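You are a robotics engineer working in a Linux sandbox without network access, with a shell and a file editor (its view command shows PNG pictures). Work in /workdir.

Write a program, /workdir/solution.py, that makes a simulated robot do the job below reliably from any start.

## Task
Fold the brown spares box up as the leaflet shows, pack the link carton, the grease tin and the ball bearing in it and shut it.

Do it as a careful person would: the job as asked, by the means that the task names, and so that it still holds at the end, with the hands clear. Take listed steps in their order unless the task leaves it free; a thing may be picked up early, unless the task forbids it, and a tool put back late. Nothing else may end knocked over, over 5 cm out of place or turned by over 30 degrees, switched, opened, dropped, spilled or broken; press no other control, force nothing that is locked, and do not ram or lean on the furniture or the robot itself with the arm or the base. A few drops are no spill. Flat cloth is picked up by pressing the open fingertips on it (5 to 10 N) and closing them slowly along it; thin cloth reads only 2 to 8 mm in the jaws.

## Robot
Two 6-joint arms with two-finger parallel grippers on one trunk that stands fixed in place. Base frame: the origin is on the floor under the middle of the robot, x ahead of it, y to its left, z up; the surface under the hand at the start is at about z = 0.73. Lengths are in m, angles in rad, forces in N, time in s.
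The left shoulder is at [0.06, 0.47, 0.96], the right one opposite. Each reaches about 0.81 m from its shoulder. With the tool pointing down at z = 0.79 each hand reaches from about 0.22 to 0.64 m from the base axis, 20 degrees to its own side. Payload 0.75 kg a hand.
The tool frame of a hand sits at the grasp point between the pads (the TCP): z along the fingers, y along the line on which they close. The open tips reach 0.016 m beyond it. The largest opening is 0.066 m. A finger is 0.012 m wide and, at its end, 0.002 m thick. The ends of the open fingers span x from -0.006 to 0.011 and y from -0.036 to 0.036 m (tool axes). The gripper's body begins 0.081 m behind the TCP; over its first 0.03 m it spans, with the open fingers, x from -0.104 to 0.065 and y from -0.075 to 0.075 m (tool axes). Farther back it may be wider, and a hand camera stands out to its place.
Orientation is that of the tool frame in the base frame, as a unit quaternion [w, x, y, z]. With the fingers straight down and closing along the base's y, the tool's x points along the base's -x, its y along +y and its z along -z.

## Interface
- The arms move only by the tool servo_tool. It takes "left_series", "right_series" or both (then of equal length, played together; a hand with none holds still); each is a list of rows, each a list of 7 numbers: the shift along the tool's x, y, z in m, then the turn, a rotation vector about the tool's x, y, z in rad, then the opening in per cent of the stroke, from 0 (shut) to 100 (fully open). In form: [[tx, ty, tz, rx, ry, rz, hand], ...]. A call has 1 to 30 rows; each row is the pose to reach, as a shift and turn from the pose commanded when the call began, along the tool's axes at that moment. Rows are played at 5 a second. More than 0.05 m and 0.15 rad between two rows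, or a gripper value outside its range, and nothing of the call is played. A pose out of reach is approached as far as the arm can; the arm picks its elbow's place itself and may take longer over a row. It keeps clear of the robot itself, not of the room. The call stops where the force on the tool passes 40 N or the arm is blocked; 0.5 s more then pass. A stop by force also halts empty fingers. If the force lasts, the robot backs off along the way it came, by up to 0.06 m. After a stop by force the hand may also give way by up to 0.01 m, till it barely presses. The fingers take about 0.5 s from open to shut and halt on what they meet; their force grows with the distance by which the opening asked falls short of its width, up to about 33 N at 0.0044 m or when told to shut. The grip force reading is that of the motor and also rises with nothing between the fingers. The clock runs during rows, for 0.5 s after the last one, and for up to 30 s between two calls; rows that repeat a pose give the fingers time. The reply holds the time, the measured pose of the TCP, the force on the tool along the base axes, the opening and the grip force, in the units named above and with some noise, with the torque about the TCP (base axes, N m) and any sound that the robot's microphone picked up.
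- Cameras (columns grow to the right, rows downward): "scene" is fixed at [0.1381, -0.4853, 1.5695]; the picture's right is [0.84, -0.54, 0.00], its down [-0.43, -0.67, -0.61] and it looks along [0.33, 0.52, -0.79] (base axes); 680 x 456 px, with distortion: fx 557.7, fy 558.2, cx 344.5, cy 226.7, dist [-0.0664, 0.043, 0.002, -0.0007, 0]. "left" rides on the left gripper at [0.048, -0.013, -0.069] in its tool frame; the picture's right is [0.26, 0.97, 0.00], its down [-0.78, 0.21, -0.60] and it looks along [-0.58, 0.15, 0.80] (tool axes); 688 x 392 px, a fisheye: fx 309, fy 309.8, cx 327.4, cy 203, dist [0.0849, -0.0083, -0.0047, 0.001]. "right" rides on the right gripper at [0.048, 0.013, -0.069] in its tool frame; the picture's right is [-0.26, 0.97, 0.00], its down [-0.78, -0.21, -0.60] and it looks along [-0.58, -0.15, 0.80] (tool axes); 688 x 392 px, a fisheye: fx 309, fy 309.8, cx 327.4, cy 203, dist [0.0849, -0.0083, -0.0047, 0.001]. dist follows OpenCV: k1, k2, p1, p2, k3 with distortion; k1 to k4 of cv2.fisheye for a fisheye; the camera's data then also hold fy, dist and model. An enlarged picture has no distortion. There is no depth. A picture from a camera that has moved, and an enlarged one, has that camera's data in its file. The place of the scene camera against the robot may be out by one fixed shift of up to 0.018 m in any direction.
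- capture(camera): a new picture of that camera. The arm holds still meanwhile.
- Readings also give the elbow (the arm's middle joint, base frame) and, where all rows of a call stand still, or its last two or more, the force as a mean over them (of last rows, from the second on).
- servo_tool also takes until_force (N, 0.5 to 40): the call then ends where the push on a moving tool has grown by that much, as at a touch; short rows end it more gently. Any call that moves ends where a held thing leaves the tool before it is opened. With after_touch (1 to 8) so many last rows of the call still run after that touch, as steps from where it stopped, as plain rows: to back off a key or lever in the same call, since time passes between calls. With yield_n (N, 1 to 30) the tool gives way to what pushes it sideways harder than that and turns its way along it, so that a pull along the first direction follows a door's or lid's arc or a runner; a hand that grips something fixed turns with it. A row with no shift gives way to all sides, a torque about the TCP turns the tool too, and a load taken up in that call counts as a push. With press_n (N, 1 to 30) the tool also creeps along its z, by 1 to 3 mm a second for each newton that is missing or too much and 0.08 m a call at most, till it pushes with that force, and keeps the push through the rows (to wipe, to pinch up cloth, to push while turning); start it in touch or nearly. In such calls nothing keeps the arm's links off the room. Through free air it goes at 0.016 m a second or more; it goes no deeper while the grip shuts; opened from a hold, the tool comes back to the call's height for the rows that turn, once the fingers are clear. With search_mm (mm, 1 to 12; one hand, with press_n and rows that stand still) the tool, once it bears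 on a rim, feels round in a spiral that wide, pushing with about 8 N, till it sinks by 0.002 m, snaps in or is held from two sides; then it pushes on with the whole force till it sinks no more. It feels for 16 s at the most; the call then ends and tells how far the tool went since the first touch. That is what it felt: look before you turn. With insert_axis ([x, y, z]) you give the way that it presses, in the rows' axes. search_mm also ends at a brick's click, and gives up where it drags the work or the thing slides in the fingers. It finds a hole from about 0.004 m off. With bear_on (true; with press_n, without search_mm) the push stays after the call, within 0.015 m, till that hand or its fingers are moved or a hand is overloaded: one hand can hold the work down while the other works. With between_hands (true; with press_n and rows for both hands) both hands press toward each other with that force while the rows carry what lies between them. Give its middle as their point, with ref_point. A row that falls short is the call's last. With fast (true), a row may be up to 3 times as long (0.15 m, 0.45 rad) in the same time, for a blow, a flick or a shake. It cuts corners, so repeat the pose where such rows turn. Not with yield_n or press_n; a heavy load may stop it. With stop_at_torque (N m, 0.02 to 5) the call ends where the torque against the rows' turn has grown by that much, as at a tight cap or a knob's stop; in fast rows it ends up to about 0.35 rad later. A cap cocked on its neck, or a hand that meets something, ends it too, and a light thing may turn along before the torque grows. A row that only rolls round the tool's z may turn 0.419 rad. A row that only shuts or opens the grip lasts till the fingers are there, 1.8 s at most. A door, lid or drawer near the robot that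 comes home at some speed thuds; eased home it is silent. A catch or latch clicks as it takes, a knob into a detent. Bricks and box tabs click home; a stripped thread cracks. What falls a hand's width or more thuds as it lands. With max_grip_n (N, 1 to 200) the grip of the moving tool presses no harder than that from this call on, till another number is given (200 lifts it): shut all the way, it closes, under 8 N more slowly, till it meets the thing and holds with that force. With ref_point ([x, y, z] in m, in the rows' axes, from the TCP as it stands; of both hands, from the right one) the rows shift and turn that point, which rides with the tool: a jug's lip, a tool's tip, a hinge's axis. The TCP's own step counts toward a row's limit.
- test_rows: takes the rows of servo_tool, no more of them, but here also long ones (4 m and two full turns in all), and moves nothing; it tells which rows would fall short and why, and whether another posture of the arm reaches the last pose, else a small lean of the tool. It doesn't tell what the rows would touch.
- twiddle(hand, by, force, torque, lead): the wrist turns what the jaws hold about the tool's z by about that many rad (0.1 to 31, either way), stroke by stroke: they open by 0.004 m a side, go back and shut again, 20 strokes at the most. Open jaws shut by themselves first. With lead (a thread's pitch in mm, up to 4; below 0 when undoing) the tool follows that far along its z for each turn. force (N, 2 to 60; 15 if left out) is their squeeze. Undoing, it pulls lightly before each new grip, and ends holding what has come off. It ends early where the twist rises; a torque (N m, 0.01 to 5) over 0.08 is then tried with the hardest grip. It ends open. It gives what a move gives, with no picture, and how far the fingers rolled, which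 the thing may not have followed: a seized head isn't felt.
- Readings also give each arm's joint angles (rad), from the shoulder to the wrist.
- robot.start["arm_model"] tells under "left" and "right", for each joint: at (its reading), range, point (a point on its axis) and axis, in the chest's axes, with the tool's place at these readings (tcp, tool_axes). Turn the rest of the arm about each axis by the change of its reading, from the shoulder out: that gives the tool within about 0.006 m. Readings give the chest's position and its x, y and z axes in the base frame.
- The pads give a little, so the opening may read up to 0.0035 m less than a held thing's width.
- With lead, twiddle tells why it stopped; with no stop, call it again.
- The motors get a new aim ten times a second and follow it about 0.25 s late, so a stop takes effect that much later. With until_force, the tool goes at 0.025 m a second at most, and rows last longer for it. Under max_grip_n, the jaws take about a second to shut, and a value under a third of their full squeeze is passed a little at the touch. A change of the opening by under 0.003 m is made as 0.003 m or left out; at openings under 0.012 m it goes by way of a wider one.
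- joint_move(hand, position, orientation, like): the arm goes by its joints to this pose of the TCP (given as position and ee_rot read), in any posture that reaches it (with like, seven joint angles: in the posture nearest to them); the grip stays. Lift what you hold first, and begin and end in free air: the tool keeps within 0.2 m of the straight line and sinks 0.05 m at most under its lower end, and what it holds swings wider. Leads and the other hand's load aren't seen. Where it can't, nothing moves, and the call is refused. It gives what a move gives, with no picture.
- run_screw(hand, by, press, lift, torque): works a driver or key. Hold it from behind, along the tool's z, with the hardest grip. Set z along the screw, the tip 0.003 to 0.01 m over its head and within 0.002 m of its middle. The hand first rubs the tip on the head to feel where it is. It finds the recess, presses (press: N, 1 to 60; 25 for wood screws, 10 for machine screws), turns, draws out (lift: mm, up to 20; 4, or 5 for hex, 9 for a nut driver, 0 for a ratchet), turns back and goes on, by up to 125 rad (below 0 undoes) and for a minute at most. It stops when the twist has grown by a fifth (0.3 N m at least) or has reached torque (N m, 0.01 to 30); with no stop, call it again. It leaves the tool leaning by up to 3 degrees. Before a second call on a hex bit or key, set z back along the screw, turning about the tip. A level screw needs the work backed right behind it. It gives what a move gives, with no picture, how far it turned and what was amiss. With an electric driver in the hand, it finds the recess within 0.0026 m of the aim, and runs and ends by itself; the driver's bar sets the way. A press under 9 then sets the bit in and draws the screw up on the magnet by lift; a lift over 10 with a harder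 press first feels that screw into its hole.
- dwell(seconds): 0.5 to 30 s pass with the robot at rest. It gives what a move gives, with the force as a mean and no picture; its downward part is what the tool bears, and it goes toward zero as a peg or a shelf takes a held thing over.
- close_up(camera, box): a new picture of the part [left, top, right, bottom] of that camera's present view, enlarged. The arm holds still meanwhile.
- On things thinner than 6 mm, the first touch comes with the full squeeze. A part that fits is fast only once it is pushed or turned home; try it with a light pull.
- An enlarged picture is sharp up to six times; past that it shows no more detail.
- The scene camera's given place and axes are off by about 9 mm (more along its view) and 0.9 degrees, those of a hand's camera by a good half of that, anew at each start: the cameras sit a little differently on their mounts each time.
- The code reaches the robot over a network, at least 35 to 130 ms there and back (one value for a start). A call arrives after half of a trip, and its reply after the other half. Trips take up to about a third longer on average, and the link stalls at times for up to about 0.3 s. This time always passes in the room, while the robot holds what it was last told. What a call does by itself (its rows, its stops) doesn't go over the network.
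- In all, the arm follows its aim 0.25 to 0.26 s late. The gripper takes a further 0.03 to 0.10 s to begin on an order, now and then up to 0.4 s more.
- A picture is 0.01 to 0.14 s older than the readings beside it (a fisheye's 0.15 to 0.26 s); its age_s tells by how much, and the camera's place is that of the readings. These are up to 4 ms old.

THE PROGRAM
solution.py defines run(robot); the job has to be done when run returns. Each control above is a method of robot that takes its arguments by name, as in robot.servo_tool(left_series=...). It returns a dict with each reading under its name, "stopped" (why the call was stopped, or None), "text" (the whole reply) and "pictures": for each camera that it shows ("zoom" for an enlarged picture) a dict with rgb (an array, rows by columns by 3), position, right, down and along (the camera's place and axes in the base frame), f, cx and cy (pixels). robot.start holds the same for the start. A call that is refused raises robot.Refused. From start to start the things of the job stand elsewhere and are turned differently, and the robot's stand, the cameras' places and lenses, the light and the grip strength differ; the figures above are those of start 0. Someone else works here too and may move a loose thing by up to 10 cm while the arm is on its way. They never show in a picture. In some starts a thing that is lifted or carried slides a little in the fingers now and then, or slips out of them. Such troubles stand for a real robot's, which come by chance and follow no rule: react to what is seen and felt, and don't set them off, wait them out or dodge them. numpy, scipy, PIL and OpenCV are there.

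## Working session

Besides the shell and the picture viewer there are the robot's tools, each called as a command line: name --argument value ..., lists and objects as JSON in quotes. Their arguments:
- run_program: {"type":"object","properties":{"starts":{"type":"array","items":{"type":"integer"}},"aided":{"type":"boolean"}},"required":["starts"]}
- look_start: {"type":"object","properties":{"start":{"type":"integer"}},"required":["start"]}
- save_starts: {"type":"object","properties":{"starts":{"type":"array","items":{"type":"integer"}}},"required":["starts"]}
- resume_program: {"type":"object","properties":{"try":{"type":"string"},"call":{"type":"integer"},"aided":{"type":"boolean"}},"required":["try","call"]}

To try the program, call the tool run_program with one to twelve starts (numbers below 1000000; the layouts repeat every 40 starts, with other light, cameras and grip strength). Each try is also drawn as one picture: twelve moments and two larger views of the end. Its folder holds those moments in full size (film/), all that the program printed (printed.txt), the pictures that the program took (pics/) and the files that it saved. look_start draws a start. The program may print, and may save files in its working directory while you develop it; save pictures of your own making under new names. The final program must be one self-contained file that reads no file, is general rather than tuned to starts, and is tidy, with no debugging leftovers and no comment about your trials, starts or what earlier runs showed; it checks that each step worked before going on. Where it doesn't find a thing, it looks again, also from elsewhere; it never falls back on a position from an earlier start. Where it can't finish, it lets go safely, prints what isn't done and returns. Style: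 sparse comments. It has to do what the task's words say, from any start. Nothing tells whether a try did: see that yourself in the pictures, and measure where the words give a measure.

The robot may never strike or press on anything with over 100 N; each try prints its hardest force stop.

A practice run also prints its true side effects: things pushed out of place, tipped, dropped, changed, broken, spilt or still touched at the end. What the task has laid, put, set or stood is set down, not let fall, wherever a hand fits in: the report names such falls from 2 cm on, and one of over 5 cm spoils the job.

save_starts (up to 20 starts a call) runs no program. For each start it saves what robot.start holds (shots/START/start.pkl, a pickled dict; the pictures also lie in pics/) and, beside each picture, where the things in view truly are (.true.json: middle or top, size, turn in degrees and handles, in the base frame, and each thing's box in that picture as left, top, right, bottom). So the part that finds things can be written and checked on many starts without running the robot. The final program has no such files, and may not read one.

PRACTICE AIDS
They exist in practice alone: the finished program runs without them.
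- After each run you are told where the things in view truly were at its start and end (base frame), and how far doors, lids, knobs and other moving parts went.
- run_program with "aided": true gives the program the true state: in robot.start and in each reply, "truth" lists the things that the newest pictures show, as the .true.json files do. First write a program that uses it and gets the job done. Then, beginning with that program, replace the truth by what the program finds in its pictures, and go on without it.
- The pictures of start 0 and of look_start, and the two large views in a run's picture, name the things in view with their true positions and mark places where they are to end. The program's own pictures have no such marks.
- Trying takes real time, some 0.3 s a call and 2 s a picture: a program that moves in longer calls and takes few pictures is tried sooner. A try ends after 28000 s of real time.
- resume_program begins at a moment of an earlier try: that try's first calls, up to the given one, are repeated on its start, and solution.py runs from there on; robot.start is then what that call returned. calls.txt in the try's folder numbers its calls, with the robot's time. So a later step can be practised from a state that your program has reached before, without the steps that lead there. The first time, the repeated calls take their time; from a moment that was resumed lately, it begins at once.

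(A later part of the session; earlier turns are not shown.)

```bash
cd /workdir/dev; cat rig.py calib.py moves.py eyes.py
```

```text
HANDS = ('left', 'right')
STROKE = 0.066
DOWN = np.array([0.0, 0.0, -1.0])
STIFFNESS = np.array([68.0, 240.0, 220.0, 60.0, 130.0, 30.0])
SAG = np.array([0, 2.23, 2.5, 10.7, 6.3, 0]) / 1000
PLAY = np.array([4.8, 3.0, 5.7, 2.7, 2.4, 5.4]) / 1000
DRAG = np.array([0, 1.14, 0.7, 0, 0, 0]) / 1000


class Trouble(Exception):
    pass


class Arm:
    """Turns true poses of a hand into the poses that its readings and orders use, and back."""

    def __init__(self, start, hand):
        self.hand = hand
        self.chain = Chain(start, hand)
        self.offset, self.lean, self.trim = np.zeros((3, 6))
        self.mount = MOUNT[hand]
        self.read(start)
        self.resume(start)
        self.grip = self.gap

    def read(self, reply):
        h = self.hand
        self.q = self.chain.solve(read_pose(reply, h), np.array(reply[h + '_joint angles'])[self.chain.used])[0]
        self.gap = reply[h + '_finger_gap']
        self.force = np.array(reply[h + '_force'])

    def resume(self, reply):
        self.cmd, self.goal, self.push, self.adrift = read_pose(reply, self.hand), self.pose(), np.zeros(3), True

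    def pose(self):
        return self.chain.forward(self.q + self.offset)[0]

    def orders(self, rows):
        """For rows of true pose, opening and push: what to ask of the soft joints, with a lead for their sag and friction."""
        out, lean = [], self.lean
        q = last = self.q + self.offset
        for T, gap, push in rows:
            q, miss = self.chain.solve(T, q)
            if miss > 0.004:
                raise Trouble(f'the {self.hand} hand cannot reach {T[:3, 3].round(3)}')
            torque, weight = self.chain.jacobian(q)[1][:3].T @ push, self.chain.weight(q)
            want = q + torque / STIFFNESS
            lean, last = np.clip(lean + (want - last) / 0.002, -1, 1), want
            q_cmd = want - self.offset + self.trim - SAG * weight + lean * (PLAY + DRAG * np.abs(weight - torque))
            out.append(dict(cmd=self.chain.forward(q_cmd)[0], lean=lean, goal=T, grip=gap, push=push))
        return out


class Rig:
    clicks = 0

    def __init__(self, robot):
        self.robot = robot
        self.arms = {h: Arm(robot.start, h) for h in HANDS}
        self.scene = Camera(robot.start['pictures']['scene'])
        self.scene_pose = self.scene.T
        self.reply = robot.start

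    def take(self, reply):
        self.reply = reply
        self.clicks += sum(line.count('click') for line in reply['text'].splitlines() if line.startswith('heard'))
        for arm in self.arms.values():
            arm.read(reply)

    def anchor(self, hand):
        """Gives the present order once more in absolute terms, so that later shifts count from a known pose."""
        arm = self.arms[hand]
        x, y, z, w = Rot.from_matrix(arm.cmd[:3, :3]).as_quat().tolist()
        self.take(self.robot.joint_move(hand=hand, position=arm.cmd[:3, 3].tolist(), orientation=[w, x, y, z],
                                        like=self.reply[hand + '_joint angles']))
        arm.adrift = False

    def play(self, paths, step=0.025, turn=0.1, hold=0, carrying=False, **options):
        """Moves the hands through equally long lists of (true pose, opening in m, push in N)."""
        rows = {h: [(self.arms[h].goal, self.arms[h].grip, self.arms[h].push)] for h in paths}
        for goals in zip(*paths.values()):
            legs = {h: (rows[h][-1], (T, rows[h][-1][1] if gap is None else gap, np.zeros(3) if push is None else np.array(push, float)))
                    for h, (T, gap, push) in zip(paths, goals)}
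            n = max(max(np.linalg.norm(A[:3, 3] - B[:3, 3]) / step, np.linalg.norm(rotvec(A[:3, :3].T @ B[:3, :3])) / turn, 0.1)
                    + np.linalg.norm(f - e) / 6 for (A, _, e), (B, _, f) in legs.values())
            n = int(np.ceil(n - 0.02))
            for h, ((A, a, e), (B, b, f)) in legs.items():
                rows[h] += [(blend(A, B, s), a + (b - a) * s, e + (f - e) * s) for s in np.arange(1, n + 1) / n]
        rows = {h: r[1:] + r[-1:] * hold for h, r in rows.items()}
        while rows[h]:
            orders = {h: self.arms[h].orders(r)[:30] for h, r in rows.items()}
            series = {}
            for h in paths:
                steps = [(inv(self.arms[h].cmd) @ o['cmd'], o['grip']) for o in orders[h]]
                series[h + '_series'] = [[*D[:3, 3].tolist(), *rotvec(D[:3, :3]).tolist(), float(np.clip(100 * gap / STROKE, 0, 100))]
                                         for D, gap in steps]
            reply = self.robot.servo_tool(**series, **options)
            short = re.search(r'.*out of reach.*', reply['text'])
            stop = reply['stopped'] or (short[0] if short else '')
            row = re.search(r'row (\d+)', stop)
            done = min(int(row[1]), len(orders[h])) if row else len(orders[h])
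            self.take(reply)
            for h in paths:
                vars(self.arms[h]).update(orders[h][done - 1])
                if stop:
                    self.arms[h].resume(reply)
            if stop and (carrying or 'left the tool' not in stop):
                raise Trouble(stop)
            rows = {h: r[min(done, len(r) - bool(stop)):] for h, r in rows.items()}

    def move(self, hand, *goals, gap=None, push=None, **options):
        self.play({hand: [g if isinstance(g, tuple) else (g, gap, push) for g in goals]}, **options)

    def settle(self, hand, T, gap=None, tolerance=0.0015, tries=2, **options):
        """Goes to a pose in free air and takes out what the arm lags."""
        arm = self.arms[hand]
        self.move(hand, T, gap=gap, **options)
        for _ in range(tries):
            if np.linalg.norm(T[:3, 3] - arm.pose()[:3, 3]) < tolerance:
                break
            arm.trim = arm.trim + 0.6 * (arm.chain.solve(T, arm.q)[0] - arm.q - arm.offset)
            self.move(hand, T)

    def hand_picture(self, hand):
        cam = Camera(self.robot.capture(camera=hand)['pictures'][hand])
        arm = self.arms[hand]
        cam.T, cam.hidden = arm.pose() @ arm.mount, finger_shadow(cam, arm.mount, arm.gap)
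        return cam

    def scene_picture(self, centre=None, width=None):
        """The scene camera's picture, or the part of it that shows this width round a point."""
        if centre is None:
            cam = Camera(self.robot.capture(camera='scene')['pictures']['scene'])
        else:
            rows, cols = self.scene.rgb.shape[:2]
            u, v = self.scene.pixels(apply(inv(self.scene_pose), centre))
            w = min(width * self.scene.f[0] / np.linalg.norm(self.scene_pose[:3, 3] - centre), cols) / 2
            h = w * rows / cols
            u, v = np.clip(u, w, cols - w), np.clip(v, h, rows - h)
            box = [int(u - w), int(v - h), int(u + w), int(v + h)]
            cam = Camera(self.robot.close_up(camera='scene', box=box)['pictures']['zoom'])
        cam.T = self.scene_pose
        return cam
PARK = {h: frame(axes(DOWN, [0, 1, 0]), [0.27, 0.52 * k, 1.0]) for h, k in zip(HANDS, (1, -1))}


def yaw_of(T):
    return np.degrees(np.arctan2(T[1, 0], T[0, 0]))


def view_poses(arm, box, count):
    """Reachable poses in free air that show the hand camera much of the blank, with the wrist's angles well spread."""
    rng = np.random.default_rng(0)
    cam = arm.lens
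    hidden = finger_shadow(cam, arm.mount, STROKE).astype(np.float32)
    outline = apply(box, np.column_stack([EDGES[1] / 1000, np.zeros(len(EDGES[1]))]))
    body = [[x, y, z] for x in (-0.105, 0.065) for y in (-0.075, 0.075) for z in (-0.08, -0.13)] + [[0, 0, -0.24]]
    found = []
    for _ in range(4000):
        roll = rng.uniform(-1.6, 1.6)
        R = axes([rng.uniform(-0.5, 0.8), rng.uniform(-0.9, 0.9), -1], [np.sin(roll), np.cos(roll), 0])
        T = frame(R, [rng.uniform(0.25, 0.5), box[1, 3] + rng.uniform(-0.22, 0.3), rng.uniform(0.82, 0.92)])
        P = apply(T, body)
        if (P[:, 0].min() < 0.2 and P[:, 2].min() < 0.88) or P[:, 0].max() > 0.55:
            continue
        if np.linalg.norm(apply(T, [0, 0, -0.2]) - arm.chain.shoulder) > 0.58:
            continue
        uv = cam.pixels(apply(inv(T @ arm.mount), outline))
        if np.sum(in_picture(cam, uv, 25) & (sample(hidden, uv[None])[0] < 0.5)) < 140:
            continue
        q, miss = arm.chain.solve(T, arm.q)
        if miss < 1e-3 and q[4] > 0.55 and abs(q[3]) < 1.0 and abs(q[5]) < 2.3:
            found.append((T, q))
            if len(found) == 50:
                break
    if len(found) < count:
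        raise Trouble(f'the {arm.hand} hand finds no good views of the blank')
    Q = np.array([q for _, q in found]) * [2, 1.5, 1, 1.2, 1, 0.6]
    chosen = [int(np.argmin(np.linalg.norm(Q - Q.mean(0), axis=1)))]
    while len(chosen) < count:
        chosen.append(int(np.argmax(np.linalg.norm(Q[:, None] - Q[chosen], axis=2).min(1))))
    return [found[i][0] for i in chosen[:1] + sorted(chosen[1:], key=lambda i: Q[i, 5])]


def solve_calibration(rig, views, mounts, box):
    """Joint offsets, camera mounts and the blank's place that explain all views of it."""
    views = [v for v in views if v['points'] >= 60]

    def unpack(x):
        parts = {h: (x[3 + 12 * i:9 + 12 * i], mounts[h] @ nudge(x[9 + 12 * i:15 + 12 * i])) for i, h in enumerate(HANDS)}
        return box @ planar(x[0], x[1], np.degrees(x[2]), 0), parts

    def residual(x):
        B, parts = unpack(x)
        out = []
        for v in views:
            offset, mount = parts[v['hand']]
            D = inv(v['T']) @ inv(rig.arms[v['hand']].chain.forward(v['q'] + offset)[0] @ mount) @ B
            out.append(v['weight'] @ np.r_[D[:3, 3], cv2.Rodrigues(D[:3, :3])[0][:, 0]])
        return np.concatenate(out)

    prior = np.r_[0.03, 0.03, 0.05, ([0.025, 0.02, 0.02, 0.05, 0.05, 0.05] + [0.001] * 3 + [0.005] * 3) * 2]
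    x = np.zeros(27)
    for scale in (12, 4, 2):
        x, _ = gauss_newton(residual, x, prior, scale, 2)
    B, parts = unpack(x)
    for h, (offset, mount) in parts.items():
        rig.arms[h].offset, rig.arms[h].mount = offset, mount
    for v, r in zip(views, residual(x).reshape(-1, 6)):
        v['miss'] = np.linalg.norm(r)
    return B


def fit_view(rig, view, box, search):
    arm, cam = rig.arms[view['hand']], view['cam']
    cam.T = arm.chain.forward(view['q'] + arm.offset)[0] @ arm.mount
    hidden = finger_shadow(cam, arm.mount, STROKE)
    if search:
        place, _ = search_blank(cam, box[:2, 3], 0.07, yaw_of(box) + np.arange(-8, 9, 2))
        T, cov, n = fit_flat(cam, inv(cam.T) @ planar(*place), hidden)
    else:
        T, cov, n = fit_flat(cam, inv(cam.T) @ box, hidden, (5, 3, 2))
    if n >= view.get('points', 0) * 0.9:
        view.update(T=T, points=n, miss=np.inf)
        if n:
            view['weight'] = np.linalg.cholesky(np.linalg.inv(2 * cov + np.diag([3e-4] * 3 + [1e-3] * 3) ** 2)).T


def calibrate(rig):
    """Finds the blank and learns from it where the hands and the cameras truly are."""
    rig.play({h: [(PARK[h], STROKE, None)] for h in HANDS}, step=0.035)
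    for h in HANDS:
        rig.anchor(h)
    cam = rig.scene_picture()
    place, score = search_blank(cam, (0.42, 0.1), 0.25, range(-40, 41, 2))
    if score < 0.3:
        raise Trouble('the blank is not in view')
    box = planar(*place)
    views, mounts = [], dict(MOUNT)
    for h in HANDS:
        arm = rig.arms[h]
        arm.lens = Camera(rig.robot.start['pictures'][h])
        fits = []
        for T in view_poses(arm, box, 8):
            rig.move(h, T, step=0.035, turn=0.12, hold=1)
            view = dict(hand=h, cam=rig.hand_picture(h), q=arm.q)
            if not fits or max(f[1] for f in fits) < 0.97:
                fits.append(fit_mount(view['cam'], h, arm.gap))
                arm.mount = mounts[h] = max(fits, key=lambda f: f[1])[0]
            fit_view(rig, view, box, True)
            views.append(view)
        rig.move(h, PARK[h], step=0.035, turn=0.12)
    for _ in range(2):
        box = solve_calibration(rig, views, mounts, box)
        for view in views:
            fit_view(rig, view, box, False)
    box = solve_calibration(rig, views, mounts, box)
    cam = rig.scene_picture(apply(box, [0, 0.07, 0]), 0.7)
    place, _ = search_blank(cam, box[:2, 3], 0.08, yaw_of(box) + np.arange(-4, 5, 2))
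    T, _, n = fit_flat(cam, inv(cam.T) @ planar(*place), prior=(0.02, 0.02))
    rig.scene_pose = box @ inv(T)
    for arm in rig.arms.values():
        arm.goal = arm.pose()
    rig.views = [(v['hand'][0], v['points'], round(v['miss'], 1)) for v in views] + [n]
    return box
AX, AY = np.array([1.0, 0.0, 0.0]), np.array([0.0, 1.0, 0.0])
WRIST, REACH = 0.216, 0.555
FRICTION = 0.42
ACROSS = {'left': AX, 'right': -AX}


def stance(close, tilt=0.0, lean=0.0):
    """Tool axes that close along close, with the hand tilted to its camera's side and then leant toward close."""
    R = axes(DOWN, close)
    return rot(np.cross(UP, close), lean) @ rot(np.cross(UP, R[:, 0]), tilt) @ R


def fingertip(R, k, gap):
    """From the TCP to the middle of finger k's end (0: between the fingers), at the height of its lower corner."""
    return R @ [0.0033, k * gap / 2, TIP] - UP * 0.00485 * abs(R[2, 0])


class Hands(Rig):
    """Moves that are given in mm in the box's frame."""
    holder = None

    def at(self, p, R, k=0, gap=0.0):
        return self.box @ frame(R, np.asarray(p, float) / 1000 - fingertip(R, k, gap))

    def tip(self, hand, k=0):
        T = inv(self.box) @ self.arms[hand].pose()
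        return (T[:3, 3] + fingertip(T[:3, :3], k, self.arms[hand].gap)) * 1000

    def force(self, f):
        return self.box[:3, :3] @ np.asarray(f, float)

    def above(self, hand, T, height):
        """A pose raised to this height over the table, and drawn in where the arm would be at full stretch."""
        T = frame(T[:3, :3], [*T[:2, 3], max(TABLE + height, T[2, 3])])
        d = apply(T, [0, 0, TIP - WRIST]) - self.arms[hand].chain.shoulder
        return frame(p=-unit(d * [1, 1, 0]) * max(np.linalg.norm(d) - 0.595, 0)) @ T

    def travel(self, hand, T, gap=None, height=0.11):
        """Up, across and down to a pose."""
        arm = self.arms[hand]
        if np.linalg.norm(arm.goal[:2, 3] - T[:2, 3]) < 0.012:
            height = 0
        up, over = (self.above(hand, A, height) for A in (arm.goal, T))
        arm.trim = np.zeros(6)
        if arm.adrift:
            self.move(hand, up)
            self.anchor(hand)
        self.move(hand, (up, None, None), (over, gap, None), (T, gap, None), step=0.03, turn=0.12)

    def park(self, *hands):
        for hand in hands:
            if not np.allclose(self.arms[hand].goal, PARK[hand]):
                self.travel(hand, PARK[hand], STROKE, 0.16)

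    def press(self, hand, T, force, gap=None):
        """Sets the fingertips down where T expects the surface, and bears on it."""
        arm = self.arms[hand]
        self.travel(hand, frame(p=UP * 0.025) @ T, gap)
        self.settle(hand, frame(p=UP * 0.007) @ T)
        self.move(hand, frame(p=DOWN * 0.002) @ T, step=0.005, hold=1)
        C = frame(T[:3, :3], arm.pose()[:3, 3])
        if force:
            self.move(hand, C, push=DOWN * force, hold=1)
        return C

    def lift_off(self, hand, by=0.02):
        arm = self.arms[hand]
        C = frame(arm.goal[:3, :3], arm.pose()[:3, 3])
        self.move(hand, C, frame(p=UP * by) @ C, step=0.012)

    def let_go(self):
        """The holding hand leaves the box along its fingers."""
        if self.holder:
            hand, self.holder = self.holder[0], None
            self.lift_off(hand, 0.008)
            self.move(hand, self.arms[hand].goal @ frame(p=[0, 0, -0.03]), step=0.015)

    def shove(self, jobs):
        """Slides what the fingertips bear on till they truly are there. jobs: for each hand, its goal and how hard it bears down."""
        def miss(hand):
            return (jobs[hand][0] - self.arms[hand].pose())[:3, 3] * [1, 1, 0]

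        aims = {h: goal for h, (goal, _) in jobs.items()}
        ways = {h: miss(h) / max(np.linalg.norm(miss(h)), 0.012) for h in jobs}
        for _ in range(3):
            self.play({h: [(aims[h], None, jobs[h][1] * (DOWN + FRICTION * ways[h]))] for h in jobs}, step=0.012, turn=0.04, hold=1)
            self.note('    shove miss ' + ' '.join(f'{(miss(h) * 1000).round()[:2]} F {self.arms[h].force}' for h in jobs))
            if all(miss(h) @ ways[h] < 0.003 for h in jobs):
                break
            aims = {h: frame(p=np.clip(miss(h), -0.015, 0.015)) @ aims[h] for h in jobs}

    def drag(self, goal):
        """Slides the box under the left fingertips. To turn it, the right hand has to help."""
        tilt = max(self.least_tilt('left', apply(B, [0, 0.175, 0]), AX, 16) for B in (self.box, goal))
        self.hold('left', (0, 175), stance(AX, tilt), 18, STROKE)
        left = self.holder
        if np.linalg.norm((goal - self.box)[:2, 3]) > 0.004:
            self.shove({'left': (planar(*goal[:2, 3], yaw_of(self.box)) @ inv(left[2]), 18)})
            self.follow()
        walled = self.angles['front'] > 80
        if abs(yaw_of(inv(goal) @ self.box)) > 2 and (walled or self.angles['top'] < 30):
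            if walled:
                self.grip_front()
            elif self.angles['side-'] < 30:
                spot = apply(self.box, [0, -0.105, 0])
                close = np.cross(self.arms['right'].chain.shoulder - spot, UP)
                self.hold('right', (0, -105), self.box[:3, :3].T @ stance(close, self.least_tilt('right', spot, close)), 18)
            else:
                self.hold('right', (0, -50), stance(-AX, 42), 18)
            self.shove({h: (goal @ inv(held), force) for h, force, held in (left, self.holder)})
            self.release_front() if walled else self.let_go()
            self.holder = left
            self.follow()
        self.let_go()

    def grip_front(self, x=-30):
        R = stance(AY, 35)
        self.travel('right', self.at([x, -83, 68], R), 0.035)
        self.settle('right', self.at([x, -83, 60], R))
        self.move('right', self.at([x, -83, 28], R), step=0.012, hold=1)
        self.move('right', self.arms['right'].goal, gap=0, hold=4, max_grip_n=20)
        self.holder = ('right', 4, inv(self.arms['right'].pose()) @ self.box)

    def release_front(self):
        self.holder = None
        self.move('right', self.arms['right'].goal, gap=0.03, hold=1, max_grip_n=200)
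        clear = self.arms['right'].goal @ frame(p=[0, 0, -0.045])
        self.move('right', clear, frame(p=[0, -0.1, 0]) @ clear)

    def least_tilt(self, hand, p, close, least=0):
        d = self.arms[hand].chain.shoulder - p
        return next((t for t in range(least, 44, 2) if np.linalg.norm(d + stance(close, t)[:, 2] * WRIST) < REACH), 44)

    def follow(self):
        hand, _, held = self.holder
        B = self.arms[hand].pose() @ held
        self.box = planar(*B[:2, 3], yaw_of(B))

    def pry(self, close, hinge, out, length, tilt=0, dip=2.7):
        """Raises a flat panel: one finger bears on the card behind the crease, the other squeezes the edge, and the hand rolls."""
        arm, out = self.arms['left'], np.asarray(out, float)
        k = -int(np.sign(np.dot(close, out)))
        span = min(length + 19, 66) / 1000
        spot = np.r_[hinge, CARD] + (length + 3.5 - span * 1000) * out
        load = DOWN * 26 - self.force(out * 4)

        def pose(lean, gap):
            return self.at(spot, stance(close, tilt, k * lean), k, gap)

        self.press('left', pose(-dip, span), 0, span)
        spot = self.tip('left', k)
        self.move('left', pose(-dip, span), push=load, hold=1)
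        self.move('left', pose(-dip, span - 0.002), gap=0, push=load, hold=3, max_grip_n=9)
        self.move('left', *[pose(0.1 * i - dip, span - 0.0035) for i in range(1, 9)], gap=0, push=load)
        spot, held = self.tip('left', k), arm.gap
        for leans, pace in (((4, 10, 16), 0.015), ((25, 34, 42), 0.035)):
            if arm.gap * 1000 < length + 3:
                break
            self.move('left', *[pose(a, held - 0.001 * length * (a / 140) ** 2) for a in leans], gap=0, push=load, turn=pace)
        R = arm.goal[:3, :3]
        T = frame(R, apply(self.box, self.tip('left', k) / 1000) - fingertip(R, k, STROKE))
        self.move('left', T, gap=STROKE, push=DOWN * 20, hold=2, max_grip_n=200)
        self.lift_off('left', 0.03)

    def against(self, name, angles, spot, R, k=0, gap=0.0, level=False):
        """The pose in which finger k (0: both) just touches the outside of a panel, its tip level with a spot of it."""
        F = panel_frames(angles)[name]
        T = frame(R, apply(F, np.r_[spot, 0] / 1000) - R @ [0.0033, k * gap / 2, TIP])
        V = np.array([finger_hull(gap, side) for side in ([k] if k else [-1, 1])])
        s = np.linspace(0, 1, 40)[:, None, None, None]
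        P = apply(inv(F) @ T, (V[:, :4] * (1 - s) + V[:, 4:8] * s).reshape(-1, 3))
        way = -unit(F[:3, 2] * [1, 1, not level])
        hull = ConvexHull(np.array(PANELS[name][3]) / 1000).equations
        faces = np.vstack([np.insert(hull, 2, 0, axis=1), [0, 0, -1, 0]])
        depth = -(P @ faces[:, :3].T + faces[:, 3])
        shift = (depth / np.maximum(faces[:, :3] @ F[:3, :3].T @ way, 1e-6))[depth[:, :-1].min(1) > 0].min(1).max()
        return self.box @ frame(p=shift * way) @ T

    def hold(self, hand, spot, R, force=20, gap=0.0):
        self.press(hand, self.at([*spot, CARD], R), force, gap)
        self.holder = (hand, force, inv(self.arms[hand].pose()) @ self.box)

    def work(self, hand, rows, **options):
        """Moves one hand through rows of (pose, opening, push) while the holding hand bears against the push."""
        other, force, _ = self.holder
        stay = self.arms[other].goal
        self.play({hand: rows, other: [(stay, None, DOWN * force - (0 if f is None else f * [0.7, 0.7, 0])) for _, _, f in rows]}, **options)
        self.follow()
def watch_pose(arm, target, offset):
    """The pose that shows the hand camera a point from this offset, in the part of the picture above the fingers."""
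    offset = np.asarray(offset, float)
    aim = arm.mount[:3, :3] @ [0, -0.27, 0.96]
    R = axes(-offset, np.cross(DOWN, offset)) @ axes(aim, AY).T
    return frame(R, target + offset - R @ arm.mount[:3, 3])


def table_edges(cams):
    """How far the table top reaches toward the robot (x) and to its right (y)."""
    x, y = np.arange(0.2, 0.62, 0.004), np.arange(-0.42, 0.2, 0.004)
    P = np.stack([*np.meshgrid(x, y, indexing='ij'), np.full((len(x), len(y)), TABLE)], -1)
    top = seen = 0
    for cam in cams:
        card, table = card_mask(cam.rgb)
        uv = cam.project(P)
        shown = in_picture(cam, uv) & (sample((cam.hidden | card).astype(np.float32), uv) < 0.5)
        top, seen = top + shown * sample(table.astype(np.float32), uv), seen + shown
    right = np.argmax(top[x > 0.38].sum(0) > 0.3 * seen[x > 0.38].sum(0) + 5)
    near = np.argmax(top[:, right + 3:].sum(1) > 0.6 * seen[:, right + 3:].sum(1) + 5)
    return x[near], y[right]


class Eyes(Hands):
    def watch(self, focus, hands):
        """Pictures of the box from both ends."""
        target = apply(self.box, [0, focus / 1000, 0.02])
        poses = {h: watch_pose(self.arms[h], target, [-0.085, 0.22 if h == 'left' else -0.22, 0.25]) for h in hands}
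        rows = {}
        for h in hands:
            arm = self.arms[h]
            up = self.above(h, arm.goal, 0.13)
            arm.trim = np.zeros(6)
            if arm.adrift:
                self.move(h, up)
                self.anchor(h)
            rows[h] = [(up, None, None), (poses[h], STROKE, None)]
        self.play(rows, step=0.035, turn=0.12, hold=1)
        cams = {h: self.hand_picture(h) for h in hands}
        if len(hands) == 2:
            self.play({h: [(PARK[h], STROKE, None)] for h in hands}, step=0.04, turn=0.12)
        return cams
```

```bash
cd /workdir/dev; cat pack.py job.py lid.py
```

```text
def radius(name):
    return np.hypot(*THINGS[name]['size']) / 2 if name == CARTON else THINGS[name]['size'][0] / 2


def off_segment(p, a, b):
    t = np.clip((p - a) @ (b - a) / max((b - a) @ (b - a), 1e-9), 0, 1)
    return np.linalg.norm(p - a - np.multiply.outer(t, b - a), axis=-1)


def plan_rake(places, card, near, right):
    """The fewest straight slides, past the card and one another, that leave the things clear of the box's way and in easy reach."""
    names, r = list(places), [radius(n) for n in places]
    far, row = min(0.575, near + 0.29), max(right + 0.034, -0.24)
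    xs = np.linspace(max(near + 0.045, 0.3), far - 0.012, 5)
    spots = np.array([*places.values(), *[(x, row) for x in xs], *[(x, y) for x in xs[::2] for y in (-0.14, -0.07)], (far + 0.06, row)])

    def stowed(state):
        P = spots[list(state)]
        return all(P[i, 1] < max(row + 0.01, -0.205) and 0.275 < P[i, 0] < far and
                   all(np.linalg.norm(P[i] - P[j]) > r[i] + r[j] + 0.012 for j in range(i)) for i in range(len(P)))

    def passes(a, b, points, room):
        return off_segment(points, spots[a], spots[b]).min() >= min(room + 0.012, np.linalg.norm(points - spots[a], axis=1).min() - 0.002)

    queue, seen = [(0.0, tuple(range(len(names))), ())], set()
    while queue:
        cost, state, moves = heapq.heappop(queue)
        if state in seen:
            continue
        seen.add(state)
        if stowed(state):
            return [(names[i], spots[b]) for i, b in moves]
        for i, a in enumerate(state):
            for b in range(len(names), len(spots)):
                after = state[:i] + (b,) + state[i + 1:]
                if after not in seen and passes(a, b, card, r[i]) and all(passes(a, b, spots[[c]], r[i] + r[j]) for j, c in enumerate(state) if j != i):
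                    heapq.heappush(queue, (cost + 0.3 + np.linalg.norm(spots[a] - spots[b]), after, moves + ((i, b),)))
    return None


OVERVIEWS = [((0.47, -0.2), (-0.06, -0.18, 0.29)), ((0.46, -0.24), (-0.18, -0.04, 0.28)), ((0.45, -0.08), (-0.12, -0.14, 0.26))]


class Packer(Eyes):
    def fingers_at(self, p, height, R):
        return frame(R, [*p[:2], TABLE + height] - fingertip(R, 0, 0))

    def overview(self, i):
        target, offset = OVERVIEWS[i]
        self.travel('right', watch_pose(self.arms['right'], np.r_[target, TABLE + HEIGHT], offset), STROKE)
        return self.hand_picture('right')

    def hover(self, name, stance_for):
        """Brings the open fingers over a thing, and follows it if it is no longer where it was seen."""
        for _ in range(4):
            T = self.things[name]
            self.travel('right', self.fingers_at(T[:3, 3], HEIGHT + 0.035, stance_for(T)), STROKE, 0.085)
            self.refind(name)
            if np.linalg.norm(self.things[name][:2, 3] - T[:2, 3]) < 0.01:
                return self.things[name][:2, 3], stance_for(self.things[name])
        raise Trouble(f'the {name} does not lie still')

    def rake(self, name, goal):
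        """Slides a thing over the table under two fingertips."""
        def tilted(T):
            close = np.cross(self.arms['right'].chain.shoulder - T[:3, 3], UP)
            return stance(close, max(self.least_tilt('right', p + UP * HEIGHT, close) for p in (T[:3, 3], np.r_[goal, TABLE])))

        planned = self.things[name][:2, 3]
        start, R = self.hover(name, tilted)
        if np.linalg.norm(start - planned) > 0.012:
            return
        C = self.press('right', self.fingers_at(start, HEIGHT, R), 5, 0.028)
        self.shove({'right': (frame(p=np.r_[goal - start, 0]) @ C, 6)})
        self.lift_off('right')

    def stow(self):
        """Slides the three things out of the box's way and into easy reach."""
        for _ in range(9):
            self.find_things()
            card = apply(self.box, edge_points(self.angles, UP)[0])[:, :2]
            plan = plan_rake({n: T[:2, 3] for n, T in self.things.items()}, card, *self.edges)
            if not plan:
                break
            self.note(f'rake {plan[0][0]} {self.things[plan[0][0]][:2, 3].round(3)} {plan[0][1].round(2)}')
            self.rake(*plan[0])
        self.park('right')

    def grasp(self, name):
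        arm = self.arms['right']
        p, R = self.hover(name, lambda T: stance(T[:3, 1] * np.sign(T[:3, 1] @ [-0.5, 0.87, 0]) if name == CARTON else AY, 12))
        self.settle('right', self.fingers_at(p, HEIGHT + 0.008, R))
        self.move('right', self.fingers_at(p, 0.002, R), step=0.008, hold=1)
        self.move('right', arm.goal, gap=0, hold=6, max_grip_n=THINGS[name]['grip'])
        return abs(arm.gap - THINGS[name]['size'][1]) < 0.005

    def put_in(self, name):
        spot, R = THINGS[name]['spot'], stance(AY, 12)
        start = self.arms['right'].goal
        self.move('right', frame(p=UP * 0.08) @ start, self.at([*spot, 82], R), step=0.015, turn=0.07, carrying=True)
        self.move('right', self.at([*spot, 28], R), step=0.012, carrying=True)
        self.move('right', self.at([*spot, 4], R), step=0.006, hold=1, carrying=True)
        self.move('right', self.arms['right'].goal, gap=THINGS[name]['size'][1] + 0.009, hold=2, max_grip_n=200)
        self.move('right', self.at([*spot, 82], R), step=0.02)
CREASE = 0.0016


class Job(Packer):
    def fold_up(self, name, along, R, gap, top, wait=0):
        """Over-bends a panel that already stands off the table. CREASE is a crease's torque per degree of the bend."""
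        _, hinge, axis, outline, _ = PANELS[name]
        out = np.array([-axis[1], axis[0]])
        width = np.max((np.array(outline) - hinge) @ out)
        k, now = int(np.sign(R[:2, 1] @ out)), self.angles[name]

        def row(a, extra=0.7):
            spot = hinge + np.abs(axis) * along + out * (width - min(10 / np.sin(np.radians(min(a, 90))), 22))
            load = min(CREASE * a, 0.0034 * (a - now)) * 1000 / (width - 5) + extra * np.clip(a - 135, 0, 14)
            push = panel_frames({name: a})[name][:3, 2] * max(load, 0)
            return self.against(name, {name: a}, spot, R, k, gap, level=a < 90), gap, self.force(push)

        self.travel('left', frame(p=self.force([*out * 0.014, 0])) @ row(now)[0], gap)
        self.work('left', [row(a) for a in np.linspace(now, min(top, 110), 7)], step=0.01)
        self.work('left', [row(a) for a in np.linspace(min(top, 120), top, 4)], step=0.008, hold=1)
        if wait:
            self.take(self.robot.dwell(seconds=wait))
        self.peek('top', 'left', k, 0.35, (0, 0 if name[0] == 's' else 240, 20))
        self.work('left', [row(a, 0) for a in np.linspace(top - 20, top - 55, 3)] + [(row(top - 85)[0], gap, None)], step=0.014)

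    def nudge(self, name):
        """Pushes a side that has sagged outward back upright."""
        s = 1 if name[-1] == '+' else -1

        def row(a, load):
            return self.against(name, {name: a}, (s * 120, 20), stance(AX, 30 if s > 0 else 15, 2 * s), s, 0.04), 0.04, self.force([-s * load, 0, 0])

        clear = row(self.angles[name] - 16, 0)
        self.travel('left', clear[0], 0.04)
        self.work('left', [row(91, 2)], step=0.008, hold=3)
        self.work('left', [clear], step=0.008)

    def fold_ear(self, hand, name, top=140):
        """A pad pushes the ear in near the floor, where it hardly leans on the side; then the shut fingers over-bend it."""
        s, end = (1 if name[-1] == '+' else -1), (1 if name[0] == 'b' else -1)
        sense = int(ACROSS[hand][0])

        def row(a, load=1.0):
            angles = {**self.angles, name: a}
            late = np.clip((a - 40) / 50, 0, 1)
            R = stance(ACROSS[hand], 25 if hand == 'left' else 40, -sense * (2 + 14 * late * (s > 0)))
            gap = 0.03 * np.clip((115 - a) / 30, 0, 1)
            spot = (s * (95 + 10 * late), end * (127 - 4 * late))
            T = self.against(name, angles, spot, R, s * sense * (a < 85), gap, level=True)
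            return T, gap, self.force(panel_frames(angles)[name][:3, 2] * load * np.clip((a - now) / 50, 0, 1.5))

        now = self.angles.get(name, 0)
        self.travel(hand, frame(p=self.force([s * 0.012, 0, 0])) @ row(now)[0], 0.03)
        self.work(hand, [row(a) for a in np.linspace(now, top, 12)], step=0.012, hold=2)
        self.peek('top', hand)
        self.work(hand, [(row(a, 0)[0], 0.0, None) for a in (115, 90)], step=0.016)
        self.move(hand, frame(p=self.force([0, end * 0.02, 0])) @ self.arms[hand].goal)

    def pinch_ear(self, name, tilt=25):
        """One finger takes the ear round till it can be squeezed flat against its side."""
        s, R = (1 if name[-1] == "+" else -1), stance(AX, tilt)

        def row(a):
            gap = (9 + 46 * np.sin(np.radians(a))) / 1000
            return self.against(name, {**self.angles, name: a}, (s * 100, 128), R, -s, gap, level=True), gap, None

        first = row(self.angles[name] - 12)
        self.travel('left', first[0], first[1])
        self.work('left', [row(a) for a in (85, 105, 125, 145)], step=0.012)
        self.work('left', [(self.at([s * 78, 41, 20], R), 0.0, None)], step=0.008, hold=8, max_grip_n=10)
        self.peek('pinched', 'left', 0, 0.3, (0, 80, 30))
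        self.work('left', [row(a) for a in (145, 120, 100, 80)], step=0.014, max_grip_n=200)

    def crease_inner(self, x=-28, tilt=0):
        """Bends the inner wall's two stiff creases while the front wall is held flat."""
        def row(bend, lean, gap, load):
            angles = dict(top=0.7 * bend, inner=0.3 * bend)
            T = self.against('inner', angles, (x, -179), stance(AY, tilt, -lean), -1, gap)
            return T, gap, self.force(panel_frames(angles)['inner'][:3, 2] * load)

        self.hold('left', (10, -108), stance(AX, 42), 25)
        edge = on_panel('inner', 0, -190, self.angles, 0) * 1000
        R = stance(AY, tilt, -32)
        self.travel('right', self.at([x, edge[1] - 9, 12], R, -1, STROKE), STROKE)
        self.settle('right', self.at([x, edge[1] - 7, 2], R, -1, STROKE))
        under = self.at([x, edge[1] + 0.6 * edge[2], 2], R, -1, STROKE), STROKE, None
        path = [(30, 36, 0.06, 2), (45, 42, 0.045, 3), (60, 46, 0.03, 4), (80, 48, 0.018, 5), (100, 48, 0.015, 6), (120, 48, 0.015, 7), (135, 48, 0.015, 8)]
        self.work('right', [under] + [row(*p) for p in path], step=0.008, hold=2)
        self.peek('top', 'right', -1, 0.3, (0, -100, 30))
        self.work('right', [row(bend, 48, gap, 0) for bend, gap in ((110, 0.015), (80, 0.018), (55, 0.03))], step=0.012)

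    def lift_front(self, x=-10, tilt=20, top=76):
        """Takes the upright inner wall between the fingers and pulls the front wall off the table by it."""
        bend, inner = self.angles['top'] + self.angles['inner'], self.angles['inner']

        def row(front, gap, load):
            slope = bend + front * (98 - bend) / top
            angles = dict(front=front, top=slope - front - inner, inner=inner)
            p = on_panel('inner', x, -170, angles) * 1000
            return self.at(p, stance(AY, tilt, slope - 90)), gap, self.force(panel_frames(angles)['front'][:3, 2] * load)

        start = row(self.angles.get('front', 0), 0.03, 0)[0]
        self.travel('right', start @ frame(p=[0, 0, -0.035]), 0.03)
        self.work('right', [(start, 0.03, None)], step=0.012)
        self.work('right', [(start, 0.0, None)], hold=4, max_grip_n=20)
        self.work('right', [row(a, 0.0, 5) for a in np.linspace(10, top, 6)], step=0.008, hold=1)
        self.peek('lift', 'right', 0, 0.3, (0, -100, 30))
        self.work('right', [row(a, 0.0, 0) for a in (60, 38)], step=0.012)
        self.work('right', [row(38, 0.04, 0)], hold=1, max_grip_n=200)
        self.move('right', row(38, 0.04, 0)[0] @ frame(p=[0, 0, -0.04]))

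    def roll_in(self, x=-25, tilt=25):
        """The upper finger leans the inner wall over, the lower one stands the front up behind it; then they squeeze."""
        def row(front, slope, lean, spare, load):
            bend = slope - front
            angles = dict(front=front, top=min(0.8 * bend, 92), inner=max(0.2 * bend, bend - 92))
            F, R = panel_frames(angles), stance(AY, tilt * (1 - lean / 48), -lean)
            tip = on_panel('inner', x, -178, angles, 0)
            wall = (apply(F['front'], [[x / 1000, y, 0] for y in np.linspace(-0.138, -0.09, 49)]) - tip) @ R
            gap = np.clip(-wall[wall[:, 2] < max(wall[0, 2] + 1e-4, 0), 1].min() + spare / 1000, 0, STROKE)
            return self.against('inner', angles, (x, -178), R, 1, gap), gap, self.force(load)

        front, slope = self.angles['front'], sum(self.angles[n] for n in ('front', 'top', 'inner'))
        first = row(front, slope, 48, 30, (0, 0, 0))
        self.travel('right', frame(p=self.force([0, -0.012, 0.012 * (slope > 130)])) @ first[0], first[1])
        start = [(front + 10, 122, 25, 1), (50, 140, 15, 2), (54, 154, 8, 3)]
        self.work('right', [first] + [row(max(f, front), max(a, slope), 48, spare, (0, 2, -down)) for f, a, spare, down in start], step=0.01)
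        path = [(56, 157, 48, 0, (0, 3, -2)), (72, 159, 48, 0, (0, 4, -1)), (87, 163, 46, 0, (0, 5, 0)), (88, 178, 38, 0, (0, 4, -2)), (88, 195, 27, 0, (0, 4, -5)),
                (89, 215, 14, 0, (0, 3, -6)), (89, 238, 4, 0, (0, 3, -3)), (90, 258, 2, 0, (0, 3, 0)), (90, 270, 1, -2, (0, 3, 0))]
        for f, a, *rest in path:
            self.work('right', [row(max(f, front), max(a, slope), *rest)], step=0.008, hold=1)
            if a in (163, 215, 270):
                self.peek(str((f, a)), 'right', 1, 0.3, (0, -80, 40))
        low = self.tip('right', -1)
        self.clicks = 0
        for lean in (1, 6, 11, 4, -3, -8, -13, -16):
            T = self.at([low[0], -88, low[2]], stance(AY, tilt, -lean), -1, self.arms['right'].gap)
            self.work('right', [(T, 0.0, self.force([0, 0, 4 * min(lean, 0) / 5]))], hold=2, turn=0.04)
            if self.clicks >= 2:
                break
        self.work('right', [(T, 0.025, None)], hold=2)
        self.move('right', T @ frame(p=[0, 0, -0.06]))
        self.peek('out', 'right', 1, 0.3, (0, -80, 40))

    def press_wall(self):
        """Presses the rolled wall down over each tab."""
        for x in (-45, 45):
            self.press('right', self.at([x, -81.5, 53], stance(AY, 25)), 15, 0.0)
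            self.lift_off('right')
class Lid(Job):
    def lift_lid(self, top=56):
        """Takes the flap between the fingers and pulls the back wall and the lid off the table by it."""
        def row(rise, gap, load=0.0):
            flap = min(self.angles['flap'], 104 - rise)
            angles = dict(back=0.85 * rise, lid=0.15 * rise, flap=flap)
            p = on_panel('flap', 0, 322, angles) * 1000
            return self.at(p, stance(AY, 10, 90 - rise - flap)), gap, self.force(panel_frames(angles)['lid'][:3, 2] * load)

        self.travel('left', row(0, 0.03)[0] @ frame(p=[0, 0, -0.035]), 0.03)
        self.work('left', [row(0, 0.03)], step=0.012, hold=1)
        self.work('left', [row(0, 0)], hold=4, max_grip_n=12)
        self.work('left', [row(a, 0, 1.5) for a in np.linspace(8, top, 6)], step=0.012, hold=2)
        self.peek('lifted', 'left', 0, 0.45, (0, 120, 60))
        self.work('left', [row(a, 0) for a in np.linspace(top - 10, 24, 3)], step=0.015)
        self.work('left', [row(22, 0.03)], hold=1, max_grip_n=200)
        self.move('left', self.arms['left'].goal @ frame(p=[0, 0, -0.04]))

    def lid_row(self, rise, load=1.5, gap=0.04):
        back = min(0.72 * rise, 90)
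        angles = dict(back=back, lid=rise - back)
        R = stance(AX, np.interp(rise, (20, 50, 130, 165, 180), (60, 66, 60, 50, 43)))
        T = self.against('lid', angles, (0, np.interp(rise, (20, 60, 125, 150), (280, 262, 250, 228))), R, 0, gap)
        return T, gap, self.force(panel_frames(angles)['lid'][:3, 2] * load)

    def swing_lid(self):
        """Gets under the raised lid and carries it over, till it leans on the fingers above the box."""
        first = self.lid_row(max(self.angles['back'] + self.angles['lid'], 16), 0)
        self.travel('left', frame(p=self.force([0, 0.05, 0])) @ first[0], 0.04)
        self.work('left', [first] + [self.lid_row(r) for r in (28, 38, 50, 60, 75, 90, 105, 122)], step=0.015, hold=1)
        self.peek('122', 'left', 0, 0.45, (0, 60, 60))
        self.release_front()
        self.move('left', self.lid_row(138), self.lid_row(152), step=0.01, hold=1)

    def tuck(self):
        """One right finger keeps the lid down, the other bends the springy flap in; the left hand stands behind the box."""
        def tips(gape, flap):
            angles = dict(back=90, lid=90 - gape, flap=flap)
            return on_panel('lid', 0, 272, angles, 0) * 1000, on_panel('flap', 0, 321, angles, 0) * 1000

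        def row(upper, lower, load=0.0, down=1.5):
            _, y, z = upper - lower
            gap = np.hypot(y, z) / 1000
            return self.at(lower, stance(AY, 0, -np.degrees(np.arctan2(z, y))), -1, gap), gap, self.force([0, load, -down])

        def both(*path, **options):
            self.play({'right': [row(*tips(gape, flap), load) for gape, flap, load in path],
                       'left': [(stop, 0.05, self.force([0, -load, 0])) for _, _, load in path]}, step=0.005, turn=0.06, hold=1, **options)

        now = self.angles['flap']
        first = row(*tips(28, now - 10))
        self.travel('right', frame(p=UP * 0.02) @ first[0], first[1], 0.16)
        self.move('right', row(*tips(23, now)), step=0.008, hold=1)
        self.peek('engaged', 'right', 0, 0.3, (0, -20, 60))
        stop = self.against('back', dict(back=90), (0, 126), stance(AX, 48), 0, 0.05)
        self.move('left', frame(p=self.force([0, 0.02, 0.02])) @ self.arms['left'].goal, frame(p=self.force([0, 0.025, 0.045])) @ stop,
                  frame(p=self.force([0, 0.02, 0])) @ stop, gap=0.05)
        self.move('left', stop, step=0.008, hold=1)
        self.peek('behind', 'left', 0, 0.3, (0, -20, 60))
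        load = 2.5
        both((21, 85, 1.5), (19, 100, 2), (18, 112, load))
        for _ in range(4):
            short = self.tip('left')[1] - self.tip('right', -1)[1] - (91.3 - tips(18, 112)[1][1])
            self.peek(f'short {short:.1f}', 'right', -1, 0.3, (0, -20, 60))
            if short < 2:
                break
            load += min(0.5 * short, 2.5)
            both((18, 112, load))
        both((13, 108, load), (9.5, 104, load))
        self.peek('tuck', 'right', -1, 0.3, (0, -20, 60))
        rest = np.array([0, -86, 57])
        self.play({'right': [row(tips(gape, 90)[0], rest, 0, 3) for gape in (7, 0)], 'left': [(stop, None, None)] * 2}, step=0.005, turn=0.06, hold=2)
        self.peek('shut', 'right', 1, 0.3, (0, -20, 60))
```

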